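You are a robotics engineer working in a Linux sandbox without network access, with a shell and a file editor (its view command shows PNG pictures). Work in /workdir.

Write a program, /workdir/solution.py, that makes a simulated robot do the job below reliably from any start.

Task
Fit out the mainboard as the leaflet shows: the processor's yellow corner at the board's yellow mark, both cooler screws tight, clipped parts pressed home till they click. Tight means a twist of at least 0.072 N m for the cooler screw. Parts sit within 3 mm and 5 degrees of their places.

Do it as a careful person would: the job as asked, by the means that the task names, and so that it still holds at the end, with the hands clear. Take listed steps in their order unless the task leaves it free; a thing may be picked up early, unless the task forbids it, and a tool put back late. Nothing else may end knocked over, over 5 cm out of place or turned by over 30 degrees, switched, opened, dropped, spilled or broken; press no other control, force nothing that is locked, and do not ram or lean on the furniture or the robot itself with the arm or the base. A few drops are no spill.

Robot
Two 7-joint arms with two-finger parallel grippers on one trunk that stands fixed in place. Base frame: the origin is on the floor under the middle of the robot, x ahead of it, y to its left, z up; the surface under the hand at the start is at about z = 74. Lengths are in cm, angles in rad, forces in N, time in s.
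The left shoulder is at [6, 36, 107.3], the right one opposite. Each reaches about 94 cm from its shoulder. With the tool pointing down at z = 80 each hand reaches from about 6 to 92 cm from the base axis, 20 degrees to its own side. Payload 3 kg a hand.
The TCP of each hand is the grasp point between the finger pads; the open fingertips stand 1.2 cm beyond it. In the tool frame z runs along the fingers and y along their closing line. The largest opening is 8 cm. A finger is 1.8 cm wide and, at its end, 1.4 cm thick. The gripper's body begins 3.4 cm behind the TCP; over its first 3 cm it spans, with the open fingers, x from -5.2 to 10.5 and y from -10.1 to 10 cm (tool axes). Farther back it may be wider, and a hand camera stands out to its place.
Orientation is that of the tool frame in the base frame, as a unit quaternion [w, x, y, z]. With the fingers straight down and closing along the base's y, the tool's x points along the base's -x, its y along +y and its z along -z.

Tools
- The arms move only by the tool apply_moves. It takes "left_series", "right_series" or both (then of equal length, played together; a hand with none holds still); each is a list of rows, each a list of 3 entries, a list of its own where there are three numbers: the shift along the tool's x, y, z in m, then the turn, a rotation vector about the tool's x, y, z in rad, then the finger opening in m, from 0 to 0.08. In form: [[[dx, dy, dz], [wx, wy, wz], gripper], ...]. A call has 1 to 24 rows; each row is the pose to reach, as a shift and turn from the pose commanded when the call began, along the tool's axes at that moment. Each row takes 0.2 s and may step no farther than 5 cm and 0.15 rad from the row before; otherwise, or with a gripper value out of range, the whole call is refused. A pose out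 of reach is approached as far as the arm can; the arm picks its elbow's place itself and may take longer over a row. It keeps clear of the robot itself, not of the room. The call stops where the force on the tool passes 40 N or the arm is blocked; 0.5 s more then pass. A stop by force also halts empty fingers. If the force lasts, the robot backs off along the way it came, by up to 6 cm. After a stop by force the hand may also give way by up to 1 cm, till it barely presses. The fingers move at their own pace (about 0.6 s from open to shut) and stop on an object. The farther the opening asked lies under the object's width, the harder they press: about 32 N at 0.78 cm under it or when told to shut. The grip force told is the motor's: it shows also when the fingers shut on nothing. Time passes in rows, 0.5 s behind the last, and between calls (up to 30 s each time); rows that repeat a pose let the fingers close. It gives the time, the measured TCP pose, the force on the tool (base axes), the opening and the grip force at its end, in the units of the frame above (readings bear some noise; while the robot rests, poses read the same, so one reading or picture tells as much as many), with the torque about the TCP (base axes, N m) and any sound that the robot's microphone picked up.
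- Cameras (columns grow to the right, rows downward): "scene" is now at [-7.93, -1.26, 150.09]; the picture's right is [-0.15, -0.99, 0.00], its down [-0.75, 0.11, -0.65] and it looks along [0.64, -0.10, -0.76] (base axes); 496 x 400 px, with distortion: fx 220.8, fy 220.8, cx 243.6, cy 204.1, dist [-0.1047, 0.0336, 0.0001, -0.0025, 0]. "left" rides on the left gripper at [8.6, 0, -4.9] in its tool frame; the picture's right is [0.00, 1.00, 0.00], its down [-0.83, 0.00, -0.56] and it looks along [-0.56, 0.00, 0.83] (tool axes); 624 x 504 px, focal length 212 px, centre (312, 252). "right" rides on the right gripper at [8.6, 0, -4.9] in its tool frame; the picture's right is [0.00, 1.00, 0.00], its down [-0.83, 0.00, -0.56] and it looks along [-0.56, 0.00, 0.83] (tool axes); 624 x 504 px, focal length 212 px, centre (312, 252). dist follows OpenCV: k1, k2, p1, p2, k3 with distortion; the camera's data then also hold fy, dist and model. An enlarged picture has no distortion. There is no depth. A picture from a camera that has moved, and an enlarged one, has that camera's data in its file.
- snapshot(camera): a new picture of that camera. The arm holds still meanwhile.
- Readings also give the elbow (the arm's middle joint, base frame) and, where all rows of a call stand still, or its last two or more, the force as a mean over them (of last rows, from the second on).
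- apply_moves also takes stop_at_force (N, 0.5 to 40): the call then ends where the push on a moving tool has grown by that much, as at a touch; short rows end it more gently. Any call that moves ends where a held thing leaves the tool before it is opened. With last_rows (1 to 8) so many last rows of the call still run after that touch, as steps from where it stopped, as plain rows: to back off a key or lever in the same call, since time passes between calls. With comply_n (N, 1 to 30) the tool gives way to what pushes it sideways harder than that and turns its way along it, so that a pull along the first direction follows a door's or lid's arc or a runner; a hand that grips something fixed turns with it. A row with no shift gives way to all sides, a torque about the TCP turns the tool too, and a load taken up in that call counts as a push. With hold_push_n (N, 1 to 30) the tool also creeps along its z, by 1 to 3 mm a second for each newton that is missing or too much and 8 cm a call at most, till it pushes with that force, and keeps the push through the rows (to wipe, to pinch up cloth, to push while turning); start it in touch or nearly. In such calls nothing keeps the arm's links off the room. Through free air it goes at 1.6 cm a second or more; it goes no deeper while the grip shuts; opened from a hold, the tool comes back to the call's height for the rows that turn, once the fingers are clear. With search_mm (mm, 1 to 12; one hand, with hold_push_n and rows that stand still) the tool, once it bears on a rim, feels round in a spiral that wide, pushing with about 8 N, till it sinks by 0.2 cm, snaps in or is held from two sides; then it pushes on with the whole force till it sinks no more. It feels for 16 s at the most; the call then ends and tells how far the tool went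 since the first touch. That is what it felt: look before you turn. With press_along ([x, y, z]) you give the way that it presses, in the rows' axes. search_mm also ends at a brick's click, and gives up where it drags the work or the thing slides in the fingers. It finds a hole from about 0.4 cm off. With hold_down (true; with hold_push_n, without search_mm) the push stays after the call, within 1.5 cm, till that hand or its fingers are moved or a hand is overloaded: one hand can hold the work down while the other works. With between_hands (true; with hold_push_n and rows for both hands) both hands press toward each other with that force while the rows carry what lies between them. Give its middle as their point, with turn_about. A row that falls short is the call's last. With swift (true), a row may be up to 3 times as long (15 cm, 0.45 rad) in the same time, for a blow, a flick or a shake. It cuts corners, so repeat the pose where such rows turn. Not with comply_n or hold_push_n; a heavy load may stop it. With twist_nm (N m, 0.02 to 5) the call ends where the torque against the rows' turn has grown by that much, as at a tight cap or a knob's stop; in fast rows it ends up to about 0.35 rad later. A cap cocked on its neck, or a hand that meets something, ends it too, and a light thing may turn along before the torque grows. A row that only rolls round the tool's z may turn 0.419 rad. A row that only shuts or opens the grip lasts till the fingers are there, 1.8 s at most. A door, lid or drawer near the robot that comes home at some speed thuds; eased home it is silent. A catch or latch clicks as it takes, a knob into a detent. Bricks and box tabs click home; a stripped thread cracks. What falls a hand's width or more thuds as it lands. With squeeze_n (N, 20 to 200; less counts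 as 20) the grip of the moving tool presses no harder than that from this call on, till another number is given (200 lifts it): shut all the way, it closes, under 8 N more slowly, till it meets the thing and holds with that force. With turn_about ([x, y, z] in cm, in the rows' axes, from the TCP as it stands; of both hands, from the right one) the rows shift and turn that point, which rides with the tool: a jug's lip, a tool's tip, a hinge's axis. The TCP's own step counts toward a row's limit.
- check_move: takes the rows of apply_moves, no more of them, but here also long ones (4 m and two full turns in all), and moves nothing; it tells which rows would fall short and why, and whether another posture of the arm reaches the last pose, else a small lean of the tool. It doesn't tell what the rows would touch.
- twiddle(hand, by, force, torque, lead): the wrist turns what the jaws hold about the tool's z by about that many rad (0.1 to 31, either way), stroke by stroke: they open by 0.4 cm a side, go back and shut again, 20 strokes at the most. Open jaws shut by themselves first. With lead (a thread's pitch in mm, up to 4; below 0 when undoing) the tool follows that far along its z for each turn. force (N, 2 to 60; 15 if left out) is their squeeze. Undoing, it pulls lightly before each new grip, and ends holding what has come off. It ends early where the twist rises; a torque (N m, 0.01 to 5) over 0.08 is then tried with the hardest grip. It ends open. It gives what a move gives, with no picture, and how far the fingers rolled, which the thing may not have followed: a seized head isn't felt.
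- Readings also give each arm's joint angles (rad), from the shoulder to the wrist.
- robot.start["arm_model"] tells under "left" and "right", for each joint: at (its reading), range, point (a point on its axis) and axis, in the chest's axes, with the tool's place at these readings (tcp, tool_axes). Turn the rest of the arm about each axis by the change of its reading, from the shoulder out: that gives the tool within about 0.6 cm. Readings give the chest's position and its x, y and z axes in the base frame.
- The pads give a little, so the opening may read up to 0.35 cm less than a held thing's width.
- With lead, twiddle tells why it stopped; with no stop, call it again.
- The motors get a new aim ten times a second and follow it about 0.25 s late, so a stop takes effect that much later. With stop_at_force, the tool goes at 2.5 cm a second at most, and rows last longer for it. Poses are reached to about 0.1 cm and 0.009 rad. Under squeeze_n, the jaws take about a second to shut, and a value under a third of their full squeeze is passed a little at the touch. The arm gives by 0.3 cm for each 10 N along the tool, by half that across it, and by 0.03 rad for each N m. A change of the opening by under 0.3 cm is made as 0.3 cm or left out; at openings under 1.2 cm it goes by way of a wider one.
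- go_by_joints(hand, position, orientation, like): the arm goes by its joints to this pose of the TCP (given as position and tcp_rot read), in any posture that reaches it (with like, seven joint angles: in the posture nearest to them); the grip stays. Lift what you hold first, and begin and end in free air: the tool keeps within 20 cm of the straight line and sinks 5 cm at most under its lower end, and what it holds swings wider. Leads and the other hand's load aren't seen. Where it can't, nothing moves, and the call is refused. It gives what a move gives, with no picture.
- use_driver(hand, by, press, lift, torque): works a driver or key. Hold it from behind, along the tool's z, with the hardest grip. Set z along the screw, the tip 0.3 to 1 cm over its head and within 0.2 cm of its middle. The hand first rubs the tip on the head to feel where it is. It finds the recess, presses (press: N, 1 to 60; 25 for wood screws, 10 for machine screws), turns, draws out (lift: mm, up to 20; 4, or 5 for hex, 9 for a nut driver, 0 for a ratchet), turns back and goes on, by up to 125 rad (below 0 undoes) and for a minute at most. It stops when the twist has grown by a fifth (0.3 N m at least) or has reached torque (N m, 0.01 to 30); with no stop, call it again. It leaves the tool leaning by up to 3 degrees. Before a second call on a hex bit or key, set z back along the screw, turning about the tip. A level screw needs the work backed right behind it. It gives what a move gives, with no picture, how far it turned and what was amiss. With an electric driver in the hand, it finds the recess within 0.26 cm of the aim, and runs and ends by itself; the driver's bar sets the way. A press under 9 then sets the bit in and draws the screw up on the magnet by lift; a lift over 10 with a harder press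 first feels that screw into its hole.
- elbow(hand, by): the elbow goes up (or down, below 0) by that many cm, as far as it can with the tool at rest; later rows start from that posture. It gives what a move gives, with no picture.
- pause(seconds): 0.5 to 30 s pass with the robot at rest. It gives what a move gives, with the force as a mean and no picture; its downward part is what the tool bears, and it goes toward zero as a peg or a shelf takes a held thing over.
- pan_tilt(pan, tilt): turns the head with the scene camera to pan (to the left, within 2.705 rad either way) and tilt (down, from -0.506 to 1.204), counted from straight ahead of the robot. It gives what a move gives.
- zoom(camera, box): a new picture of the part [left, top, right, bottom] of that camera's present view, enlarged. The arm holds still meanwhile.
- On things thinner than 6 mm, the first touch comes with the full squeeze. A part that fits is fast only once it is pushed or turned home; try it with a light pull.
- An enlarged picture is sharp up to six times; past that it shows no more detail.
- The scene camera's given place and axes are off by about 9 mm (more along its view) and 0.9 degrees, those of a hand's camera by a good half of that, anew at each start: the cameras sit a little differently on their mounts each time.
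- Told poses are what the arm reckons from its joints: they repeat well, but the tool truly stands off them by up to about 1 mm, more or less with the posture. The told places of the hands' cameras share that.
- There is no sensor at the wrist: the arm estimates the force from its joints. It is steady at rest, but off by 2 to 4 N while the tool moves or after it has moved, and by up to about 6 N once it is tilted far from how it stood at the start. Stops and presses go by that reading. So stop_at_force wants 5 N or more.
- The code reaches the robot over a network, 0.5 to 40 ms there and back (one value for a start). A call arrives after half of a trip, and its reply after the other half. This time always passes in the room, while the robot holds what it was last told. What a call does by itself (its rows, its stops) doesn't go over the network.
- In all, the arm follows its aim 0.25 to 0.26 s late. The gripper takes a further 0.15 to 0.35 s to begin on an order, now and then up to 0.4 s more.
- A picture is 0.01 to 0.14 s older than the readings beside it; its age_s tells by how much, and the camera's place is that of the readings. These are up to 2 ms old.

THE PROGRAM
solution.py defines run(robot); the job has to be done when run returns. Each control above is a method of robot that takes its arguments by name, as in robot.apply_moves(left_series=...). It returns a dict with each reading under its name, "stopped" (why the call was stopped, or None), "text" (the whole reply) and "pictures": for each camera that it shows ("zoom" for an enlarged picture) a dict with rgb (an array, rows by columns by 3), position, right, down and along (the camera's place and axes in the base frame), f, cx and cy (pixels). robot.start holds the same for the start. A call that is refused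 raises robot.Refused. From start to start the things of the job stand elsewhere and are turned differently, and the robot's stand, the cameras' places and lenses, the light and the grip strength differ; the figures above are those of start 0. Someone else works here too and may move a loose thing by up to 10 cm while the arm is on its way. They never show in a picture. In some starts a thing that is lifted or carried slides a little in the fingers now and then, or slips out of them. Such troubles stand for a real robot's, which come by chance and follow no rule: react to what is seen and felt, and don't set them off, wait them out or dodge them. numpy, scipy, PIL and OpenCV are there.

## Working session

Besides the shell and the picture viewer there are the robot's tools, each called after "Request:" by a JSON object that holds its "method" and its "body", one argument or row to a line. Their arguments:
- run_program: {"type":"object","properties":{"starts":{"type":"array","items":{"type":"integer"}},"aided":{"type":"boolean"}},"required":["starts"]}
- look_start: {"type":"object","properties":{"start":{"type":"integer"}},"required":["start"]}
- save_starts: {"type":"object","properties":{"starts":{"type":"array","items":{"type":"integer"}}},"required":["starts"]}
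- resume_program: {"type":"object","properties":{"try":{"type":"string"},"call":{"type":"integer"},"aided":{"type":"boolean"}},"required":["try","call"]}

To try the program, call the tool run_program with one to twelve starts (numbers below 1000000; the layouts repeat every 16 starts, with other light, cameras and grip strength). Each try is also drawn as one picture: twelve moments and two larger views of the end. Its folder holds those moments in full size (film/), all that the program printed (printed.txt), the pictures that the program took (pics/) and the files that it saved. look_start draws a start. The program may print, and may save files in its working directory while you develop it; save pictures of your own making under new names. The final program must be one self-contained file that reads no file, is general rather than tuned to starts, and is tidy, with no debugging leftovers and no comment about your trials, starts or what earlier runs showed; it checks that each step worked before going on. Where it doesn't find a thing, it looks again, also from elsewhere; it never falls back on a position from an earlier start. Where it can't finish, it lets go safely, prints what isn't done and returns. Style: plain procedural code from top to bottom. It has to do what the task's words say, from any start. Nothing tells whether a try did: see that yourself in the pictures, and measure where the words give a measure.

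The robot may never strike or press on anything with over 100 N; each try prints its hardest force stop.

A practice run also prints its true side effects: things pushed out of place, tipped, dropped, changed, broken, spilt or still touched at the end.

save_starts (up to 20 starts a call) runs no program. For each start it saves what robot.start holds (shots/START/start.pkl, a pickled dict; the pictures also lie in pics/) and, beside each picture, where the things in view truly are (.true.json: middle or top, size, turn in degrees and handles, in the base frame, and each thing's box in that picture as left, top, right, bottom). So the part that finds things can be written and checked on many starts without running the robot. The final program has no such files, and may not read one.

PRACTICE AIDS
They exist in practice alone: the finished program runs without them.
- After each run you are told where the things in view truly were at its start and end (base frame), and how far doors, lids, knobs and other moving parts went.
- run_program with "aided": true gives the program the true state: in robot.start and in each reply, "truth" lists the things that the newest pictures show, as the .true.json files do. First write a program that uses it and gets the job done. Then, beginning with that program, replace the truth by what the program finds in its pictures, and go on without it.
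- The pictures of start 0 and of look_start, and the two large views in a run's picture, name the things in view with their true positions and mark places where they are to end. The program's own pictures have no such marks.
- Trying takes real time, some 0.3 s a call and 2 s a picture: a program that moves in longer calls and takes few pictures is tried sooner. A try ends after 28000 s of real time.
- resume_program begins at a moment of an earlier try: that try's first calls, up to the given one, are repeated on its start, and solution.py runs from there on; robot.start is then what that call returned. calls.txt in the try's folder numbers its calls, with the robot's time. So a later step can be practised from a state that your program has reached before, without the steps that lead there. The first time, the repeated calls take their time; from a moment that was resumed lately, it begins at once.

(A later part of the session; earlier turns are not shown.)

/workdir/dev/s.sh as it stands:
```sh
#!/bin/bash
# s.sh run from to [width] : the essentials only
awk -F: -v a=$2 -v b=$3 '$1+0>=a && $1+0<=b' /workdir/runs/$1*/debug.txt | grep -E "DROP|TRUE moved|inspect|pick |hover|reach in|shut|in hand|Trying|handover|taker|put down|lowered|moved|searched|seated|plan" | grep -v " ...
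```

```bash
cd /workdir; dev/s.sh 045_start281 186 470 150; grep -n dragged runs/045*/debug.txt | cut -c1-220
```

```text
189: TRUE moved M [75.8, -7.4, 77.6] -90.0 0
189: inspect M2 (67.58 -26.80 74.60 y165.6 t0.0) (67.56 -26.96 74.59 y166.1 t0.0) 0.7 [1.20]
189: plan M2 0.0 27 1.5
189: pick M2 right [0.00 0.00 3.10 | 0.0 -0.0 -90.0] 1.42
194: hover M2 [-0.03 0.00 0.01 | -0.0 0.0 -0.1] 0.9 2.25
197: reach in [0.06 0.02 -0.01 | -0.2 0.2 -0.2]
198: shut 0.64 0.62
201: in hand M2 [0.03 0.00 -0.04 | 0.4 -0.2 0.0] 0.87 0.64
202: DROP M2 (69.99 -17.64 85.11 y-132.1 t0.3)
205: !!: DROPPED M2
210: TRUE moved M [71.8, -16.2, 75.2] -90.0 80
221: inspect M2 (70.92 -17.80 75.24 y-0.9 t93.5) (70.97 -17.82 75.21 y1.1 t92.9) 0.7 [1.47]
224: inspect M2 (70.92 -17.80 75.24 y-0.9 t93.5) (70.97 -17.83 75.28 y-24.9 t90.2) 0.67 [1.43]
227: inspect M2 (70.94 -17.78 75.21 y168.4 t91.9) (70.95 -17.77 74.90 y167.4 t92.5) 0.76 [1.3]
230: inspect M2 (70.94 -17.78 75.21 y168.4 t91.9) (70.96 -17.84 75.30 y153.3 t90.1) 0.58 [1.25]
233: inspect M2 (70.89 -17.75 75.22 y-50.8 t87.4) (70.90 -17.79 75.46 y-45.5 t87.2) 0.79 [1.42]
236: inspect M2 (70.89 -17.75 75.22 y-50.8 t87.4) (70.88 -17.75 75.23 y-38.2 t89.1) 0.66 [1.42]
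239: inspect M2 (70.58 -17.45 74.83 y-110.3 t73.9) (70.74 -17.57 75.01 y-99.9 t77.8) 0.6 [1.31]
242: inspect M2 (70.58 -17.45 74.83 y-110.3 t73.9) (70.81 -17.45 74.55 y-103.2 t73.4) 0.63 [1.33]
245: inspect M2 (71.10 -16.63 74.60 y-123.2 t0.0) (71.58 -15.70 74.60 y-119.6 t0.0) 0.32 [0.90]
248: inspect M2 (71.10 -16.63 74.60 y-123.2 t0.0) (71.70 -15.72 73.04 y-116.8 t14.5) 0.42 [1.08]
248: plan M2 0.0 0 inf
248: plan M2 0.0 44 inf
248: pick M2 left [1.11 -5.63 1.71 | -66.7 73.2 -73.2] 4.22
257: hover M2 [-0.02 -0.10 0.16 | -0.2 0.0 0.0] 0.61 1.25
260: reach in [0.06 0.00 -0.14 | 0.2 0.1 -0.2]
269: shut 2.82 3.42
271: !!: the fingers did not get hold of the M2
278: inspect M2 (70.95 -17.64 75.27 y-25.1 t90.2) (70.92 -18.04 75.27 y-24.8 t90.2) 0.65 [1.43]
278: plan M2 0.0 0 inf
278: plan M2 0.15 92 inf
278: pick M2 left [1.28 -4.36 1.71 | -60.2 81.8 -81.8] 3.82
287: hover M2 [-0.01 -0.02 0.13 | 0.1 -0.0 0.0] 0.5 1.25
290: reach in [-0.03 -0.04 -0.11 | 0.1 -0.0 0.0]
299: shut 2.78 3.42
301: !!: the fingers did not get hold of the M2
308: TRUE moved M [71.6, -16.7, 74.7] -90.0 86
319: inspect M2 (70.83 -18.25 74.73 y165.7 t90.7) (70.88 -18.28 74.67 y-155.8 t93.4) 0.69 [1.31]
322: inspect M2 (70.83 -18.25 74.73 y165.7 t90.7) (70.89 -18.28 74.65 y173.3 t91.0) 0.64 [1.32]
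325: inspect M2 (70.80 -18.27 75.51 y50.8 t105.0) (70.90 -18.39 75.38 y47.8 t102.8) 0.73 [1.37]
328: inspect M2 (70.80 -18.27 75.51 y50.8 t105.0) (70.89 -18.31 74.78 y21.3 t92.1) 0.68 [1.43]
328: plan M2 0.0 0 inf
328: plan askew M2 0.7 2.3
328: pick M2 right [1.33 0.13 1.62 | -95.8 45.6 -115.4] 7.49
332: hover M2 [-0.00 -0.04 0.02 | -1.3 0.0 0.1] 0.57 1.25
335: reach in [0.01 -0.01 -0.01 | 0.0 -0.1 -0.4]
337: shut 0.0 6.79
339: !!: the fingers did not get hold of the M2
343: TRUE moved M [72.2, -16.1, 74.7] -90.0 84
343: inspect M2 (70.86 -18.28 74.78 y19.9 t92.1) (71.65 -17.80 74.77 y28.6 t92.1) 0.73 [1.43]
343: plan M2 0.0 0 inf
343: plan drag M2 [ 5.16 -1.88] 75.09 0.6
353: TRUE moved M [74.5, -16.8, 74.3] 73.0 90
353: inspect M2 (76.82 -19.68 74.77 y28.6 t92.1) (73.94 -18.61 74.77 y30.3 t92.1) 0.78 [1.39]
353: plan M2 0.0 0 inf
353: plan M2 0.0 0 inf
353: plan drag M2 [ 2.81 -1.02] 75.09 0.5
363: TRUE moved M [77.3, -17.8, 74.3] 73.0 90
363: inspect M2 (76.76 -19.63 74.77 y30.3 t92.1) (76.76 -19.53 74.77 y30.1 t92.1) 0.73 [1.4]
363: plan M2 0.0 0 inf
363: plan M2 0.0 0 inf
363: plan M2 0.15 16 inf
363: pick M2 right [1.06 3.27 1.71 | 70.2 67.8 67.8] 3.82
367: hover M2 [-0.02 -0.27 0.14 | -0.6 0.0 0.0] 0.68 1.25
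370: reach in [-0.04 0.05 0.01 | -0.1 0.0 -0.1]
373: shut 2.78 3.42
375: !!: the fingers did not get hold of the M2
378: inspect M2 (76.54 -19.32 74.75 y29.5 t92.1) (76.64 -19.69 74.75 y29.2 t92.1) 0.75 [1.38]
378: plan M2 0.0 0 inf
378: plan M2 0.0 0 inf
378: plan askew M2 0.7 2.5
378: pick M2 right [1.33 -0.08 1.66 | -100.9 46.7 -98.7] 7.03
383: hover M2 [-0.01 0.12 -0.21 | 1.5 -0.1 -0.1] 0.67 1.0
386: reach in [-0.00 0.00 0.02 | 0.1 0.1 -0.0]
387: shut 0.0 6.33
389: !!: the fingers did not get hold of the M2
393: inspect M2 (76.69 -19.93 74.75 y30.8 t92.1) (76.68 -19.69 74.75 y29.3 t92.1) 0.76 [1.40]
393: plan M2 0.0 0 inf
393: plan M2 0.0 0 inf
393: plan askew M2 0.4 2.1
393: pick M2 right [1.08 -0.00 1.65 | 95.0 49.7 89.8] 5.57
397: hover M2 [-0.03 -0.06 -0.12 | 0.3 -0.0 -0.0] 0.57 1.25
400: reach in [-0.03 0.00 -0.10 | 0.1 0.1 0.2]
409: shut 0.0 5.17
411: !!: the fingers did not get hold of the M2
414: TRUE moved M [77.0, -18.1, 74.3] 106.0 90
414: TRUE moved V [76.1, -41.5, 75.7] 161.0 90
414: TRUE moved N [73.0, -31.5, 77.6] -95.0 1
414: TRUE moved card holder [72.8, -33.4, 75.4] -96.0 0
414: inspect N (74.11 -28.07 74.60 y-104.4 t0.0) (73.64 -30.64 74.59 y-95.1 t0.0) 0.81 [1.05]
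414: plan N 0.0 36 0.5
414: pick N right [0.30 -0.30 4.40 | -0.0 -0.0 -180.0] 1.56
419: hover N [0.08 -0.03 0.00 | 0.0 0.0 0.1] 0.7 2.5
422: reach in [-0.04 -0.01 0.06 | 0.0 -0.1 0.1]
423: shut 0.74 0.76
426: in hand N [-0.05 0.00 0.00 | -0.0 -0.1 -0.1] 0.9 0.8
427: DROP N (67.28 -8.86 81.07 y-92.1 t0.3)
430: !!: DROPPED N
433: TRUE moved socket frame [55.3, -11.4, 74.4] -66.0 0
433: TRUE moved N [60.2, -6.9, 74.8] -88.0 97
443: inspect N (63.08 -6.06 75.96 y-88.2 t99.5) (63.09 -6.05 75.82 y-88.2 t97.4) 0.98 [1.24]
446: inspect N (63.08 -6.06 75.96 y-88.2 t99.5) (63.07 -6.06 75.89 y-88.5 t98.5) 0.87 [1.34]
446: plan N 0.0 0 inf
446: plan N 0.0 86 inf
446: pick N left [0.92 0.91 1.66 | -75.5 -75.5 -65.0] 7.96
455: hover N [-0.07 -0.00 -0.00 | -0.1 0.2 -0.0] 0.7 1.25
464: reach in [0.04 0.05 0.06 | 0.0 -0.0 -0.1]
469: shut 7.04 7.16
runs/045_start272/debug.txt:320:620: dragged [-0.06 -0.16 0.01 | 0.5 -0.2 0.2] l f[-2.4,2.2,8.9] tq[-0.41,-0.33,0.12] w0.00 g32 | 
runs/045_start279/debug.txt:122:239: dragged [-0.01 -0.03 1.26 | -0.2 -0.1 0.0] l f[-0.8,1.6,2.2] tq[-0.13,-0.32,-0.01] w0.00 g30 | 
runs/045_start281/debug.txt:167:348: dragged [-1.64 1.43 0.38 | 0.0 -0.2 -0.3] r f[-0.9,0.3,0.7] tq[-0.19,0.01,0.08] w0.16 g0 | stops so far: 2, the hardest at 40 N|stopped in row 10 (right hand): the force on the tool p
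runs/045_start281/debug.txt:173:358: dragged [-0.12 -0.01 0.40 | 0.1 -0.1 -0.1] r f[-4.0,0.5,10.3] tq[-0.25,0.18,0.14] w0.00 g1 | stops so far: 2, the hardest at 40 N
```

```bash
cd /workdir; cat src/f_find.py; grep -n "^def " src/d_see.py src/e_look.py; sed -n '/^def fit/,/^def /p' src/d_see.py; sed -n '/^def refine/,/^def /p' src/d_see.py
```

```text
# ---------------------------------------------------------------- finding the things

UPRIGHT_CARD = shift(z=TABLE + 0.6)
POSTURES = {  # how each thing may rest, apart from its place and its turn about the vertical
    "board": [shift(z=TABLE + 1.6)],
    "leaflet": [shift(z=TABLE + 0.4) @ turn("y", 30)],
    "processor": [shift(z=TABLE + 1.5)],
    "driver": [shift(z=TABLE + 0.65)],
    "screw": [shift(z=TABLE + 0.17) @ turn("y", 75)],
    "memory": [UPRIGHT_CARD],
    "network card": [UPRIGHT_CARD],
    "video card": [UPRIGHT_CARD] + [shift(z=TABLE + 0.4 + 1.9 * np.sin(np.radians(abs(lean)))) @ turn("x", lean)
                                    for lean in (25, 50, 70, 90, 90, 90)],
}
ON_TABLE = {"screw": POSTURES["screw"], "video card": [shift(z=TABLE + 1.97) @ turn("x", 90)], "memory": [],
            "network card": []}  # how a thing is laid on the bare table, if not upright
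IN_HOLDER = {"memory 1": flat(-1, -10.4, 0.6, -90), "memory 2": flat(-1, -6, 0.6, -90),
             "network card": shift(-1.4, 0.64, 0.6), "video card": shift(-2.4, 8.66, 0.6)}
IN_STAND = shift(4.2, 0, 0.65)
CARDS, SCREWS = tuple(IN_HOLDER), ("screw 1", "screw 2")


def middle_of(name):
    return apply(S.things[name], model_of(name).middle)


def balance_white(views):
    """Takes the table for grey."""
    for hand in HANDS:
        colours = np.concatenate([view.rgb[::6, ::6].reshape(-1, 3) for view in views if view.hand == hand]) + 1.0
        S.balance[hand] = (1 / np.median(colours / colours.mean(1, keepdims=True), 0)).astype(np.float32)


def table_edge(views):
    """The x at which the table begins."""
    xs = np.arange(15, 60, 0.25)
    points = np.stack(np.broadcast_arrays(xs[:, None], np.arange(-55, 56, 2), TABLE), -1)
    rises = []
    for view in views:
        near, far = (project(view, points + [dx, 0, 0]) for dx in (-1.5, 1.5))
        grey = np.log(view.rgb.mean(2) + 5)
        rise = grey[cells(grey, far)] - grey[cells(grey, near)]
        rises.append(np.where(in_picture(view, near) & in_picture(view, far), rise.clip(-0.3, 0.3), np.nan))
    rises = np.hstack(rises)
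    return xs[(np.nansum(rises, 1) / (np.isfinite(rises).sum(1) + 10)).argmax()]


def blanked(views, names):
    """The views with the floor, the fingers and the named things wiped out."""
    copies = []
    for view in views:
        spots = np.stack(np.meshgrid(*map(np.arange, view.rgb.shape[1::-1])), -1)[::4, ::4]
        mask = (on_level(view, spots, TABLE)[..., 0] > S.table_edge - 1).astype(np.uint8)
        mask = cv2.resize(mask, view.rgb.shape[1::-1]) * view.open
        for pose, half in zip(*joined(fingers_in(view), *[boxes_of(name) for name in names if name in S.things])):
            corners = project(view, apply(pose, CORNERS * (half + 0.15))).clip(-5000, 5000)
            cv2.fillConvexPoly(mask, cv2.convexHull(corners.astype(np.int32)), 0)
        copies.append(SimpleNamespace(**{**vars(view), "open": mask}))
    return copies


def open_round(name, view, point):
    """The view with all wiped out but what can be seen of a small thing near this point."""
    spots = np.stack(np.meshgrid(*map(np.arange, view.rgb.shape[1::-1])), -1)[::4, ::4]
    points = on_level(view, spots, point[2] + 0.4)
    mask = np.linalg.norm(points - point, axis=2) < 2.2
    mask[mask] = ~covered(points[mask], camera(view)[:3, 3], obstacles(name))
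    return SimpleNamespace(**{**vars(view), "open": cv2.resize(np.uint8(mask), view.rgb.shape[1::-1])})


def changed(old, new):
    """A mask of the spots that differ between two pictures taken from about the same place."""
    spots = np.stack(np.meshgrid(*map(np.arange, new.rgb.shape[1::-1])), -1) + 0.5
    spots = np.float32(project(old, on_level(new, spots, TABLE + 2.5)) - 0.5)
    then, now = (np.log(view.rgb.astype(np.float32).mean(2) + 25) for view in (old, new))
    spots -= cv2.phaseCorrelate(cv2.remap(then, spots, None, cv2.INTER_LINEAR), now)[0]
    then = cv2.remap(then, spots, None, cv2.INTER_LINEAR)
    then += np.median(now - then)
    change = 0
    for blur in (0.8, 2.5):
        a, b = (cv2.GaussianBlur(image, (0, 0), blur) for image in (then, now))
        change += np.abs(b - b.clip(cv2.erode(a, None), cv2.dilate(a, None)))
    change = cv2.GaussianBlur(change * in_picture(old, spots, 10), (0, 0), 3)
    return cv2.dilate(np.uint8(change > max(0.03, 0.3 * change.max())), np.ones((15, 15)))


def blurs_for(name, views, point, coarsest):
    finest = max(0.8 / max(sharpness(view, point) for view in views), 0.012 * model_of(name).radius)
    return np.geomspace(max(coarsest, finest), finest, 4)


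def resting(name, pose, height=TABLE):
    """The pose with the thing's middle over the origin and its lowest point at this height."""
    model = model_of(name)
    return shift(*-apply(pose, model.middle)[:2], height - apply(pose, model.edge)[:, 2].min()) @ pose


def tumbled(name, last):
    """Postures in which a thing may have landed: as it last was or on any side, aslant, on top of things."""
    sides = [np.eye(4), turn("x", 180), turn("x", 90), turn("x", -90), turn("y", 90), turn("y", -90)]
    depths = np.repeat(model_of(name).half[::-1], 2)
    sides = [side for side, depth in zip(sides, depths) if depth < 2.1 * depths.min()]
    sides += [last] * (len(sides) // 2)
    if name == "network card":
        sides = sides * 2 + [turn("y", -90)]  # it can stand on its bracket
    if name in SCREWS:
        sides = POSTURES["screw"] * 5 + [turn("y", lean) for lean in (20, 45, 60, 90, 115, 145, 180)]
    return [resting(name, spin(S.random.normal(size=3) * S.random.choice([0, 0.1, 0.25])) @ sides[k % len(sides)],
                    TABLE + S.random.choice([0, 0, 1.6, 1.6, 2.3, S.random.uniform(0, 5.5)])) for k in range(300)]


def in_reach(poses):
    return np.min([np.linalg.norm(poses[:, :2, 3] - shoulder(hand)[:2], axis=1) for hand in HANDS], 0) < 97


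def search(name, views, near=(60, 0), radius=100.0, count=24):
    """Looks near a point for a thing that rests as usual. Gives poses and scores, best first."""
    poses = guesses(name, views, POSTURES.get(name.rstrip(" 12"), [shift(z=TABLE)]), 6000, near, radius)
    if name == "leaflet":
        poses = poses[(poses[:, 1, 1] > 0.7) & (poses[:, 0, 3] > near[0] - 22)]  # it faces the robot
    else:
        poses = poses[in_reach(poses)]
    if not len(poses):
        return poses, np.zeros(0)
    blurs = blurs_for(name, views, poses[:, :3, 3].mean(0), 0.14 * model_of(name).radius)
    return climb(name, views, poses, blurs, count=count)


def search_fallen(name, views, near, radius, last):
    """Looks near a point for a thing that may have landed anyhow. Gives poses, best first."""
    model, maps, postures = model_of(name), relief(name), tumbled(name, last)
    colours = set(model.colour) & set(range(len(HUES)))
    views = blanked(views, [other for other in known("board") if colours & set(model_of(other).colour)])
    below = np.vstack([swung(postures, S.random.uniform(0, 2 * np.pi, 20000)),
                       swung([resting(name, last)], S.random.normal(0, 0.3, 10000))])
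    scatter = S.random.uniform(0.05, 0.5, (len(below), 1)) * min(radius, 10)
    below[:, :2, 3] += near[:2] + S.random.normal(size=(len(below), 2)) * scatter
    below[:, 2, 3] -= clearance(name, below, maps[0])
    poses = guesses(name, views, postures, 100000 * (radius > 2), near, radius)
    poses = np.vstack([below, S.random.permutation(poses[(misfit(name, poses, maps) < 0.3) & in_reach(poses)])[:40000]])
    return climb(name, views, poses, blurs_for(name, views, near, 0.14 * model.radius), FREE, 64, maps)[0]


def known(*left_out):
    return [name for name in S.things if name not in left_out and name not in [h[0] for h in S.held.values() if h]]


def find_holder(views):
    """Finds the card holder by the memory sticks in it, and takes the cards to stand in their places."""
    sticks = search("memory", blanked(views, known()), count=64)[0]
    poses = np.concatenate([sticks @ inverse(IN_HOLDER[name]) for name in ("memory 1", "memory 2")])
    scores = likeness("holder", views, poses, 0.3)
    for name in ("memory 1", "memory 2", "network card"):
        scores += likeness(name, views, poses @ IN_HOLDER[name], 0.3)
    S.things["holder"] = climb("holder", views, poses[[scores.argmax()]], [0.2, 0.1])[0][0]
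    for name in ("memory 1", "memory 2", "network card"):
        S.things[name] = S.things["holder"] @ IN_HOLDER[name]


def specks(views):
    """The places of small things that lie on the bare table, the clearest first."""
    found = []
    for view in blanked(views, known()):
        grey = np.log(cv2.GaussianBlur(view.rgb.astype(np.float32).mean(2), (0, 0), 0.8) + 8)
        rough = np.abs(grey - cv2.GaussianBlur(grey, (0, 0), 3)).clip(0, 0.15)
        speck = (cv2.GaussianBlur(rough, (0, 0), 4) - 1.7 * cv2.GaussianBlur(rough * view.open, (0, 0), 12))
        speck *= cv2.erode(view.open, np.ones((9, 9)), borderValue=0)
        v, u = np.nonzero((speck == cv2.dilate(speck, np.ones((15, 15)))) & (speck > 0.004))
        found += zip(speck[v, u], on_level(view, np.column_stack([u, v]), TABLE + 0.4))
    places = []
    for _, place in sorted(found, key=lambda pair: -pair[0]):
        if S.table_edge + 2.5 < place[0] < 100 and all(np.linalg.norm(place - other) > 2 for other in places):
            places.append(place)
    return places


def take_stock(views):
    """Gives each thing the place where it most likely is."""
    for name in ("stand", "holder", "leaflet", "video card", "block", "rest", "frame", "low sink", "tall sink",
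                 "drive sink", "chipset sink", "fan", "cooler"):
        if name == "holder":
            find_holder(views)
            continue
        region = {"video card": lambda: (middle_of("holder"), 28),
                  "leaflet": lambda: (middle_of("board") + [35, 0, 0], 28)}.get(name, tuple)()
        poses, scores = search(name, blanked(views, known(name, "holder" if name == "video card" else "")), *region)
        print(name, np.round(scores[:3], 2), show(poses[0]))  #dbg
        if not len(poses):
            raise Trouble(f"the {name} is not to be seen")
        S.things[name] = poses[0]
        if name == "stand":
            poses = np.array([poses[0], poses[0] @ turn("z", 180)])
            S.things[name] = poses[likeness("driver", views, poses @ IN_STAND, 0.4).argmax()]
            S.things["driver"] = S.things[name] @ IN_STAND
    S.things["processor"] = raised(S.things["rest"], 1.5)


def renew(name, views):
    """Notes the thing's new place if the views show it to have moved; tells whether they do."""
    old, radius = S.things[name], model_of(name).radius
    alike = [other for other in known(name) if other[:-1] == name[:-1]]
    poses = search(name, blanked(views, ["board", "leaflet"] + alike), middle_of(name), 12 + radius)[0]
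    if not len(poses):
        return False
    new = poses[0] @ turn("z", 180 * (name == "stand" and apart(old, poses[0])[1] > 90))
    if np.diff(likeness(name, views, np.array([old, new]), 0.05 * radius)) < 0.35:
        return False
    print("moved", name, show(old), show(new))  #dbg
    S.things[name] = new
    return True


def renew_stock():
    """Surveys the table for loose things that have moved. Gives the views."""
    views = survey()
    for name in known("board", "leaflet", *SCREWS, *S.seats):
        renew(name, views)
    S.doubt = False
    return views


def survey():
    """Pictures of the whole table from high up."""
    views = []
    for hand, y, xs in (("right", -40, (32, 50, 66)), ("left", 36, (32, 50, 66)), ("left", 0, (66, 50, 32))):
        for x in xs:
            travel(hand, shift(x + 8.6, y, 108) @ turn("y", -15 if x > 60 else 0) @ DOWN)
            views.append(as_view(hand, call("zoom", camera=hand, box=[156, 30, 468, 282])["pictures"]["zoom"]))
            keep("survey", views[-1])  #dbg
    return views


def find_board_and_mounts(board):
    """Looks at the board from several sides with each camera."""
    matches = []
    for hand in HANDS[::-1]:
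        for around, lean in ((0, 0), (-60, 20), (-120, 0), (-30, -25)):
            view = look_at(board[:3, 3], 20, 8, around, lean, [hand])
            match = match_dots(view, board, 3.5)
            print(hand, around, lean, match and (show(match[0]), len(match[1])), joints(hand))  #dbg
            keep("board", view)  #dbg
            if match:
                matches.append((view, *match[1:]))
    if min(sum(view.hand == hand for view, _, _ in matches) for hand in HANDS) < 2:
        raise Trouble("the board's dots are not to be seen")
    return calibrate(matches, board)


def fit(name, views, pose, doubt, freedom=LEVEL):
    """Fits a thing that is within about doubt cm of the pose to close views. Gives its pose and its match."""
    model = model_of(name)
    blurs = blurs_for(name, views, apply(pose, model.middle), doubt)
    starts = climb(name, views, jiggled(name, pose[None], 300, doubt, freedom)[0], blurs, freedom, count=8)[0][:3]
    spread = np.where(freedom, np.repeat([0.5, 0.5 / model.radius], 3), [0.02, 0.02, 0.04, 0.002, 0.002, 0.002])
    others = obstacles(name, "holder") if S.things else None
    fits = [refine(name, views, start, start, spread, shift(*apply(start, model.middle)), others, 3 * blurs[-1])
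            for start in [pose, *starts]]
    return max(fits, key=lambda found: found[1] + 0.06 * (found is fits[0]))
src/d_see.py:4:def as_view(hand, picture):
src/d_see.py:10:def camera(view):
src/d_see.py:15:def pixels(view, local):
src/d_see.py:20:def project(view, points):
src/d_see.py:24:def in_picture(view, spots, margin=0):
src/d_see.py:28:def on_level(view, spots, z):
src/d_see.py:35:def sharpness(view, point):
src/d_see.py:40:def step_up(value, edge, softness):
src/d_see.py:44:def colour_maps(view):
src/d_see.py:75:def cells(image, spots):
src/d_see.py:80:def look_up(view, level, spots, channel):
src/d_see.py:85:def likeness(name, views, poses, blur):
src/d_see.py:122:def jiggled(name, poses, count, blur, freedom):
src/d_see.py:135:def relief(name):
src/d_see.py:146:def clearance(name, poses, heights):
src/d_see.py:155:def misfit(name, poses, maps):
src/d_see.py:161:def best_distinct(name, poses, scores, count, gap):
src/d_see.py:172:def climb(name, views, poses, blurs, freedom=LEVEL, count=24, maps=None):
src/d_see.py:192:def swung(postures, yaws):
src/d_see.py:199:def guesses(name, views, postures, count, near, radius):
src/d_see.py:223:def find_edges(image, spots, normals, reach):
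src/d_see.py:239:def placed(boxes, pose):
src/d_see.py:243:def joined(*groups):
src/d_see.py:247:def fingers_in(view):
src/d_see.py:252:def refine(name, views, pose, prior, spread, pivot, others=None, reach=0.15):
src/d_see.py:302:def gold_dots(view, board):
src/d_see.py:319:def match_dots(view, board, doubt):
src/d_see.py:363:def calibrate(matches, board):
src/e_look.py:4:def photograph(hand, target, half):
src/e_look.py:16:def view_pose(hand, target, distance, yaw, lean, ahead):
src/e_look.py:23:def view_poses(hand, target, distance, around, lean, name):
src/e_look.py:42:def look_at(target, distance, half, around=0, lean=0, hands=HANDS, name=None):
src/e_look.py:54:def start_up(robot):
def refine(name, views, pose, prior, spread, pivot, others=None, reach=0.15):
    """Fits the thing's edges to the pictures. Gives the pose and the share of its edges that were found.

    The pose may leave the prior by about the spread, along and about the pivot's axes.
    """
    model = model_of(name)
    images = [cv2.GaussianBlur(view.rgb.astype(np.float32), (0, 0), 0.8) for view in views]
    seen = []
    for view in views:
        eye = camera(view)[:3, 3]
        chosen = np.flatnonzero(visible_edges(model, apply(inverse(pose), eye), model.cores))
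        points = apply(pose, model.edge[chosen])
        clear = in_picture(view, project(view, points), 6) & (points[:, 2] > TABLE - 0.1)
        hiding = fingers_in(view)
        seen.append(chosen[clear & ~covered(points, eye, joined(hiding, others) if others else hiding)])
    if sum(map(len, seen)) < 20:
        return pose, 0.0
    for stage in reach * np.array([1, 0.7, 0.5, 0.35, 0.25, 0.25]):
        slopes, misses, weights, limits = [], [], [], []
        for view, image, chosen in zip(views, images, seen):
            if len(chosen) == 0:
                continue
            points = apply(pose, model.edge[chosen])
            spots = project(view, points)
            along = unit(project(view, apply(pose, model.edge[chosen] + 0.01 * model.tangent[chosen])) - spots)
            normals = along[:, ::-1] * [1, -1]
            scale = sharpness(view, points.mean(0))
            span = np.ceil(max(2.5, stage * scale) * 2) / 2
            offsets, contrast = find_edges(image, spots, normals, span)
            slope = np.column_stack([((project(view, points + 0.001 * axis) - spots) * normals).sum(1) * 1000
                                     for axis in pivot[:3, :3].T])
            slopes.append(np.hstack([slope, np.cross(apply(inverse(pivot), points), slope)]))
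            misses.append(offsets)
            weights.append(np.minimum(contrast / 10, 1) * (contrast > 2.2))
            limits.append(np.tile([span / 4, max(1.2, 0.025 * scale)], (len(chosen), 1)))
        slopes, misses, weights, limits = map(np.concatenate, (slopes, misses, weights, limits))
        away = six_of(inverse(pivot) @ pose @ inverse(prior) @ pivot)
        firmness = np.diag(max(10, len(misses) / 25) / np.square(spread))
        step = np.zeros(6)
        for _ in range(8):
            weighted = slopes.T * weights / (1 + ((misses - slopes @ step) / limits[:, 0]) ** 2)
            step = np.linalg.solve(weighted @ slopes + firmness, weighted @ misses - firmness @ away)
        pose = pivot @ nudge(step) @ inverse(pivot) @ pose
    found = (np.abs(misses - slopes @ step) < limits[:, 1]) & (weights > 0)
    ways = np.abs(model.tangent[np.concatenate(seen)]).argmax(1)
    return pose, float(np.average(found, weights=np.bincount(ways)[ways] ** -0.5))  # a rare direction tells more


# ---------------------------------------------------------------- the board's dots

def gold_dots(view, board):
```

```bash
cd /workdir; dev/s.sh 045_start281 520 900 130; echo ------; dev/s.sh 045_start277 337 620 130
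```

```text
526: TRUE moved N [63.6, 4.7, 78.8] -90.0 0
526: inspect V (75.72 -42.51 76.30 y152.5 t90.0) (76.59 -45.24 76.32 y161.2 t90.0) 0.43 [1.34]
529: inspect V (75.72 -42.51 76.30 y152.5 t90.0) (76.59 -45.21 76.53 y161.1 t89.5) 0.77 [1.44]
529: plan V 0.0 16 inf
529: pick V right [7.40 0.10 3.44 | -90.0 -0.0 0.0] 6.59
534: hover V [-0.07 0.01 0.03 | 0.0 0.1 -0.0] 0.96 2.0
540: reach in [0.08 -0.02 -1.24 | 0.2 -0.1 0.1]
541: !!: the fingers met something
545: inspect V (76.67 -45.21 76.54 y161.2 t89.5) (76.63 -45.20 76.53 y161.2 t89.5) 0.87 [1.46]
548: inspect V (76.67 -45.21 76.54 y161.2 t89.5) (76.65 -45.17 76.58 y161.4 t90.0) 0.73 [1.37]
548: plan V 0.0 17 inf
548: pick V right [7.40 0.10 3.44 | -90.0 -0.0 0.0] 6.59
553: hover V [-0.03 0.01 0.02 | 0.0 -0.1 -0.0] 0.93 2.0
557: reach in [0.03 0.02 -1.29 | 0.3 0.1 -0.1]
558: !!: the fingers met something
562: inspect V (76.68 -45.17 76.59 y161.3 t90.0) (76.72 -45.18 76.58 y161.3 t90.0) 0.87 [1.41]
565: inspect V (76.68 -45.17 76.59 y161.3 t90.0) (76.74 -45.16 76.61 y161.5 t90.2) 0.71 [1.37]
565: plan V 0.0 355 inf
565: pick V right [3.93 -0.42 3.17 | -90.0 0.3 -0.3] 7.13
570: hover V [0.02 -0.01 0.01 | -0.0 -0.1 -0.0] 0.73 2.5
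573: reach in [-0.00 -0.02 -0.06 | -0.1 -0.2 0.0]
574: shut 6.37 6.33
577: in hand V [0.00 -0.02 0.04 | -0.0 0.3 0.1] 0.88 6.37
577: handover (55.46 -2.92 82.19 y-159.4 t62.1) [-1.30 -0.97 5.56 | 0.0 -24.0 0.0] 2.1
587: in hand V [0.03 0.00 -0.01 | 0.2 0.1 0.1] 0.92 6.37
590: taker sees [-0.03 -0.03 -0.01 | -0.2 -0.8 0.1] 0.72
593: reach in [-0.00 0.03 -0.01 | -0.0 -0.1 -0.0]
594: shut 2.11 2.1
599: in hand V [-0.23 0.03 0.36 | -0.1 2.8 0.0] 0.87 2.11
603: DROP V (52.46 0.83 90.70 y-2.9 t51.1)
606: !!: DROPPED V
609: TRUE moved V [19.7, -10.9, 5.6] -169.0 90
620: inspect V (68.21 1.48 77.58 y92.0 t68.8) (68.48 1.97 75.70 y92.1 t74.3) 0.64 [1.09]
623: inspect V (68.21 1.48 77.58 y92.0 t68.8) (68.70 1.86 77.26 y90.3 t86.3) 0.47 [1.00]
628: inspect V (68.26 2.81 77.46 y88.0 t90.0) (68.51 2.31 74.85 y88.4 t80.8) 0.64 [1.12]
631: inspect V (68.26 2.81 77.46 y88.0 t90.0) (68.26 1.98 76.06 y87.9 t92.9) 0.39 [0.89]
635: inspect V (73.49 8.76 78.15 y9.6 t91.3) (73.52 8.85 78.02 y9.2 t90.6) 0.46 [0.78]
638: inspect V (73.49 8.76 78.15 y9.6 t91.3) (73.93 8.94 75.05 y5.9 t81.7) 0.48 [0.85]
641: inspect V (68.12 2.33 77.52 y90.5 t70.0) (68.30 2.20 75.07 y90.4 t82.2) 0.59 [1.11]
644: inspect V (68.12 2.33 77.52 y90.5 t70.0) (68.51 2.71 74.55 y84.8 t72.2) 0.4 [0.94]
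647: inspect V (68.62 2.47 75.91 y-90.2 t0.0) (68.62 3.26 75.92 y-89.8 t0.0) 0.24 [0.11]
669: moved holder (73.14 -29.26 74.00 y-104.4 t0.0) (72.83 -33.52 74.00 y-95.2 t0.0)
669: moved frame (55.94 -10.98 74.00 y-150.5 t0.0) (55.37 -11.47 74.00 y-65.7 t0.0)
669: moved M2 (76.59 -19.79 74.73 y29.5 t92.1) (74.71 -17.74 74.60 y109.9 t0.0)
676: inspect V (65.18 -3.17 83.00 y-75.9 t113.4) (66.98 -2.79 81.72 y-88.5 t95.7) 0.66 [1.10]
679: inspect V (65.18 -3.17 83.00 y-75.9 t113.4) (67.37 -5.47 80.41 y-72.4 t109.6) 0.47 [0.87]
684: inspect V (60.82 -6.41 77.11 y92.0 t80.4) (61.57 -6.77 75.44 y93.7 t82.1) 0.54 [1.13]
687: inspect V (60.82 -6.41 77.11 y92.0 t80.4) (61.96 -6.00 74.10 y90.3 t76.4) 0.53 [0.89]
695: inspect V (67.88 -0.29 78.85 y90.6 t77.4) (68.17 0.14 77.10 y89.3 t83.3) 0.48 [1.09]
698: inspect V (67.88 -0.29 78.85 y90.6 t77.4) (68.39 -0.32 76.63 y89.2 t89.4) 0.42 [0.98]
705: inspect V (60.94 -6.56 76.91 y92.7 t74.7) (61.38 -6.80 76.83 y92.4 t81.0) 0.49 [1.12]
708: inspect V (60.94 -6.56 76.91 y92.7 t74.7) (61.86 -6.28 75.10 y90.2 t75.9) 0.59 [0.87]
715: inspect V (68.62 2.47 75.91 y-90.2 t0.0) (66.17 3.06 75.91 y-78.0 t0.0) 0.35 [0.17]
715: !!: the V is not to be seen
730: inspect V (73.18 5.84 79.46 y-78.6 t91.6) (74.51 5.13 77.34 y-86.9 t75.2) 0.45 [1.12]
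733: inspect V (73.18 5.84 79.46 y-78.6 t91.6) (75.23 5.30 76.47 y-90.6 t79.7) 0.49 [0.95]
736: inspect V (74.23 5.29 80.10 y-89.8 t105.3) (74.86 4.87 78.25 y-90.3 t105.7) 0.64 [1.14]
739: inspect V (74.23 5.29 80.10 y-89.8 t105.3) (75.08 4.96 77.54 y-91.2 t88.3) 0.42 [0.86]
742: inspect V (74.43 6.43 79.85 y-93.1 t111.9) (74.93 5.25 77.49 y-90.2 t105.9) 0.64 [1.13]
745: inspect V (74.43 6.43 79.85 y-93.1 t111.9) (75.16 5.19 77.62 y-89.4 t91.3) 0.46 [0.87]
748: inspect V (68.39 2.44 77.15 y85.8 t66.3) (68.20 1.78 76.95 y89.5 t82.4) 0.44 [1.13]
751: inspect V (68.39 2.44 77.15 y85.8 t66.3) (68.71 2.00 77.98 y90.2 t90.2) 0.51 [0.94]
754: inspect V (68.62 2.47 75.91 y-90.2 t0.0) (66.34 2.87 75.92 y-75.5 t0.0) 0.4 [0.17]
783: inspect V (66.07 -3.48 81.66 y-82.1 t105.6) (67.48 -2.53 78.99 y-89.5 t92.5) 0.67 [1.22]
786: inspect V (66.07 -3.48 81.66 y-82.1 t105.6) (68.81 -3.22 78.12 y-87.9 t98.7) 0.6 [0.90]
791: inspect V (67.65 -2.98 77.51 y2.7 t64.5) (68.18 -1.39 78.72 y-0.2 t86.0) 0.59 [0.91]
794: inspect V (67.65 -2.98 77.51 y2.7 t64.5) (69.35 -3.80 75.56 y-0.4 t61.5) 0.42 [0.68]
798: inspect V (65.20 -3.64 83.35 y-77.5 t114.4) (66.96 -2.51 81.84 y-87.3 t95.4) 0.65 [1.16]
801: inspect V (65.20 -3.64 83.35 y-77.5 t114.4) (68.02 -4.22 80.50 y-80.4 t111.4) 0.48 [0.84]
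808: inspect V (68.09 -0.37 78.45 y89.8 t73.4) (68.02 0.95 78.54 y86.9 t91.7) 0.64 [1.02]
811: inspect V (68.09 -0.37 78.45 y89.8 t73.4) (68.36 -0.34 76.24 y86.1 t74.9) 0.43 [0.95]
815: inspect V (68.62 2.47 75.91 y-90.2 t0.0) (66.52 2.80 75.92 y-91.7 t0.0) 0.26 [0.17]
815: !!: the V is not to be seen
------
344: inspect N (58.57 -37.04 74.60 y-104.5 t0.0) (58.55 -37.02 74.60 y-104.7 t0.0) 0.81 [1.]
344: plan N 0.0 31 0.9
344: pick N right [0.30 -0.30 4.40 | -0.0 -0.0 -180.0] 1.56
349: hover N [0.05 -0.03 0.01 | 0.0 0.0 0.2] 0.73 2.5
352: reach in [-0.03 -0.02 0.03 | -0.1 -0.1 -0.2]
353: shut 0.76 0.76
356: in hand N [-0.03 0.02 -0.01 | -0.1 0.3 0.1] 0.92 0.81
359: !!: the N has slipped out of the fingers
363: TRUE moved N [60.1, -32.9, 77.1] -86.0 75
372: inspect N (60.02 -20.49 75.61 y17.4 t32.3) (59.81 -19.92 75.45 y6.9 t20.1) 0.61 [0.95]
375: inspect N (60.02 -20.49 75.61 y17.4 t32.3) (60.89 -19.63 74.24 y10.6 t31.5) 0.48 [0.76]
379: inspect N (55.48 -21.41 77.58 y136.7 t63.9) (55.61 -21.46 78.91 y-178.5 t32.1) 0.62 [0.95]
382: inspect N (55.48 -21.41 77.58 y136.7 t63.9) (54.66 -20.83 76.53 y148.5 t59.8) 0.42 [0.64]
387: inspect N (60.38 -31.84 74.60 y-71.3 t0.0) (60.36 -31.89 74.60 y-71.3 t0.0) 0.32 [0.78]
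390: inspect N (60.38 -31.84 74.60 y-71.3 t0.0) (60.23 -31.88 74.62 y-71.3 t1.8) 0.31 [0.64]
394: inspect N (57.94 -36.10 75.73 y46.3 t24.5) (57.94 -36.06 75.73 y46.6 t24.0) 0.34 [0.74]
397: inspect N (57.94 -36.10 75.73 y46.3 t24.5) (57.95 -36.07 75.72 y46.6 t24.5) 0.31 [0.64]
400: inspect N (59.02 -32.44 74.60 y-43.4 t0.0) (59.04 -32.46 74.60 y-42.9 t0.0) 0.3 [0.66]
403: inspect N (59.02 -32.44 74.60 y-43.4 t0.0) (58.97 -32.40 74.61 y-43.8 t1.2) 0.26 [0.56]
429: inspect N (38.95 55.51 74.94 y-98.3 t30.4) (38.75 54.68 74.59 y-108.5 t52.7) 0.68 [0.94]
432: inspect N (38.95 55.51 74.94 y-98.3 t30.4) (38.10 56.39 74.46 y-100.1 t33.2) 0.25 [0.37]
435: inspect N (38.00 33.26 78.04 y130.0 t100.8) (37.32 33.29 78.09 y162.4 t95.2) 0.52 [0.84]
440: inspect N (38.00 33.26 78.04 y130.0 t100.8) (38.19 33.29 78.14 y132.0 t101.4) 0.11 [0.09]
447: inspect N (38.16 -51.86 74.97 y-86.3 t23.3) (38.18 -52.50 75.57 y-80.6 t33.0) 0.64 [0.91]
450: inspect N (38.16 -51.86 74.97 y-86.3 t23.3) (38.42 -50.44 75.37 y-85.8 t49.6) 0.33 [0.70]
454: inspect N (37.72 -59.15 74.60 y-87.2 t0.0) (36.79 -62.25 74.60 y-90.1 t0.0) 0.39 [0.68]
457: inspect N (37.72 -59.15 74.60 y-87.2 t0.0) (37.20 -58.01 74.00 y-94.1 t17.5) 0.28 [0.55]
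463: inspect N (38.00 57.88 74.60 y-90.9 t0.0) (37.06 59.25 74.60 y-90.5 t0.0) 0.3 [0.61]
466: inspect N (38.00 57.88 74.60 y-90.9 t0.0) (38.04 59.22 74.02 y-82.9 t29.6) 0.29 [0.74]
466: !!: the N is not to be seen
481: inspect N (52.93 -21.30 76.94 y24.1 t44.0) (52.37 -20.66 76.59 y10.2 t34.1) 0.63 [0.94]
484: inspect N (52.93 -21.30 76.94 y24.1 t44.0) (53.78 -20.25 74.84 y10.0 t32.2) 0.44 [0.74]
487: inspect N (54.81 -21.02 76.29 y19.9 t44.0) (54.99 -20.33 75.78 y10.6 t32.7) 0.61 [0.94]
490: inspect N (54.81 -21.02 76.29 y19.9 t44.0) (56.87 -19.79 73.66 y10.0 t29.9) 0.46 [0.76]
494: inspect N (56.92 -36.19 78.65 y32.5 t62.9) (56.97 -36.16 78.55 y34.5 t61.9) 0.47 [0.05]
497: inspect N (58.95 -32.30 74.60 y-43.9 t0.0) (58.98 -32.29 74.60 y-43.6 t0.0) 0.26 [0.66]
500: inspect N (58.95 -32.30 74.60 y-43.9 t0.0) (58.98 -32.21 74.62 y-44.2 t1.0) 0.26 [0.6]
504: inspect N (58.50 -36.10 74.98 y51.6 t20.2) (58.55 -36.12 74.94 y52.2 t20.9) 0.35 [0.75]
507: inspect N (58.50 -36.10 74.98 y51.6 t20.2) (58.48 -36.11 75.06 y51.7 t20.4) 0.34 [0.64]
534: inspect N (53.76 0.77 75.13 y4.4 t2.6) (53.38 0.97 75.59 y1.3 t22.5) 0.57 [0.96]
537: inspect N (53.76 0.77 75.13 y4.4 t2.6) (51.68 -0.48 77.20 y-1.2 t43.5) 0.36 [0.62]
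541: inspect N (38.04 34.83 77.60 y143.4 t97.0) (37.61 35.07 77.16 y147.6 t100.5) 0.38 [0.88]
545: inspect N (38.04 34.83 77.60 y143.4 t97.0) (38.73 33.06 74.27 y-120.2 t63.2) 0.42 [0.63]
550: inspect N (37.58 56.13 74.02 y88.5 t9.1) (37.46 57.93 74.94 y82.0 t16.9) 0.33 [0.78]
553: inspect N (37.58 56.13 74.02 y88.5 t9.1) (38.23 53.20 73.68 y80.6 t50.7) 0.22 [0.66]
557: inspect N (52.68 0.67 74.93 y4.5 t7.0) (51.84 -0.32 75.59 y-0.5 t27.1) 0.53 [0.96]
560: inspect N (52.68 0.67 74.93 y4.5 t7.0) (50.58 -0.94 75.03 y-0.9 t41.9) 0.35 [0.66]
565: inspect N (37.69 23.21 74.60 y-87.4 t0.0) (37.85 23.21 74.60 y-91.0 t0.0) 0.13 [0.15]
565: !!: the N is not to be seen
570: inspect V (57.60 -43.78 75.86 y74.5 t50.0) (57.66 -43.62 75.86 y75.2 t50.0) 0.69 [1.36]
573: inspect V (57.60 -43.78 75.86 y74.5 t50.0) (57.58 -43.74 75.87 y75.5 t52.2) 0.71 [1.35]
573: plan V 0.0 15 4.1
573: pick V right [-1.30 -0.97 5.30 | -20.0 -0.0 0.0] 4.01
577: hover V [0.14 -0.10 0.12 | 0.0 -0.5 -0.4] 0.78 3.25
580: reach in [0.02 -0.03 0.11 | 0.1 -0.1 -0.3]
583: shut 2.43 2.1
586: TRUE moved N [59.6, -31.4, 75.3] -99.0 90
586: in hand V [-0.01 0.02 0.01 | -0.1 -0.2 0.3] 0.84 2.11
587: DROP V (53.26 -16.58 78.01 y9.1 t1.9)
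590: !!: DROPPED V
593: TRUE moved V [54.1, -23.4, 75.9] 1.0 107
604: inspect V (52.28 -20.58 77.60 y0.8 t104.1) (52.29 -20.51 77.82 y0.8 t105.7) 0.83 [1.32]
607: inspect V (52.28 -20.58 77.60 y0.8 t104.1) (52.27 -20.58 77.74 y0.7 t106.8) 0.71 [1.29]
610: inspect V (55.93 -27.24 76.03 y-179.0 t76.5) (55.97 -27.09 75.79 y-179.1 t74.7) 0.78 [1.30]
613: inspect V (55.93 -27.24 76.03 y-179.0 t76.5) (55.97 -27.07 75.76 y-179.0 t73.4) 0.63 [1.21]
617: inspect V (52.54 -21.36 76.30 y-1.2 t90.0) (52.25 -20.29 76.30 y0.8 t90.0) 0.52 [1.18]
620: inspect V (52.54 -21.36 76.30 y-1.2 t90.0) (52.32 -20.54 77.76 y0.9 t106.7) 0.7 [1.34]
620: plan V 0.0 12 inf
620: pick V right [7.40 0.10 3.44 | -90.0 -0.0 0.0] 6.59
```

```bash
cd /workdir; cat dev/v.py; python3 dev/v.py "045_start277:363,366,369,387" 2 1.0 raw; cat dev/t21.py; ls runs/045_start277/*.pkl
```

```text
exec(open('/workdir/dev/off.py').read())
# usage: v.py "run:tags|call ranges;run:..." [cols] [scale] [raw]
ims=[];labels=[]
for spec in sys.argv[1].split(';'):
    run,sel=(spec.split(':')+[''])[:2];L=load(run+'*')
    if sel and sel[0].isdigit():
        R=[tuple(map(int,(r.split('-')*2)[:2])) for r in sel.split(',')];L=[l for l in L if any(a<=l['call']<=b for a,b in R)]
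    elif sel: L=[l for l in L if l['tag'] in sel.split(',')]
    for l in L:
        S.mount=l['mount'];v=l['view']
        it=[(l.get('name',l['tag']),l['pose'])] if l.get('pose') is not None else []
        it+=l.get('more',[])
        ims.append(draw(v,it,r=1) if len(sys.argv)<5 else v.rgb);labels.append('%d %s'%(l['call'],l['tag']))
mont(ims,int(sys.argv[2]) if len(sys.argv)>2 else 4,sc=float(sys.argv[3]) if len(sys.argv)>3 else .5,labels=labels)
exec(open('/workdir/dev/off.py').read())
def brief(*a): return ''
for spec in sys.argv[1:]:
    run,call,name=spec.split(':')
    state(f'{run}*/state_trouble_{call}.pkl');S.tried={};S.held={h:None for h in HANDS};fake()
    if name not in S.things: S.things[name]=S.lost[name]
    print('==',spec,show(S.things[name]))
    for k in range(int(3)):
        t=time.time()
        try:
            plan,purpose=plan_pick(name,False)
            print(' ->',S.tried[name][-1].method,purpose,plan.hand,six(plan.hold.reach@DOWN) if purpose!='drag' else show(plan.touch@DOWN),'%.0fs'%(time.time()-t))
        except Trouble as e: print(e);break
runs/045_start277/log.pkl
runs/045_start277/state_meeting_138.pkl
runs/045_start277/state_meeting_261.pkl
runs/045_start277/state_meeting_686.pkl
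runs/045_start277/state_memory_1_180.pkl
runs/045_start277/state_memory_2_337.pkl
runs/045_start277/state_network_card_565.pkl
runs/045_start277/state_over_memory_1_160.pkl
runs/045_start277/state_over_memory_2_279.pkl
runs/045_start277/state_over_memory_2_323.pkl
runs/045_start277/state_over_video_card_704.pkl
runs/045_start277/state_picked_memory_1_125.pkl
runs/045_start277/state_picked_memory_2_249.pkl
runs/045_start277/state_picked_video_card_675.pkl
runs/045_start277/state_stock_55.pkl
runs/045_start277/state_trouble_299.pkl
runs/045_start277/state_trouble_359.pkl
runs/045_start277/state_trouble_466.pkl
runs/045_start277/state_trouble_565.pkl
runs/045_start277/state_trouble_630.pkl
runs/045_start277/state_trouble_646.pkl
runs/045_start277/state_video_card_719.pkl
```

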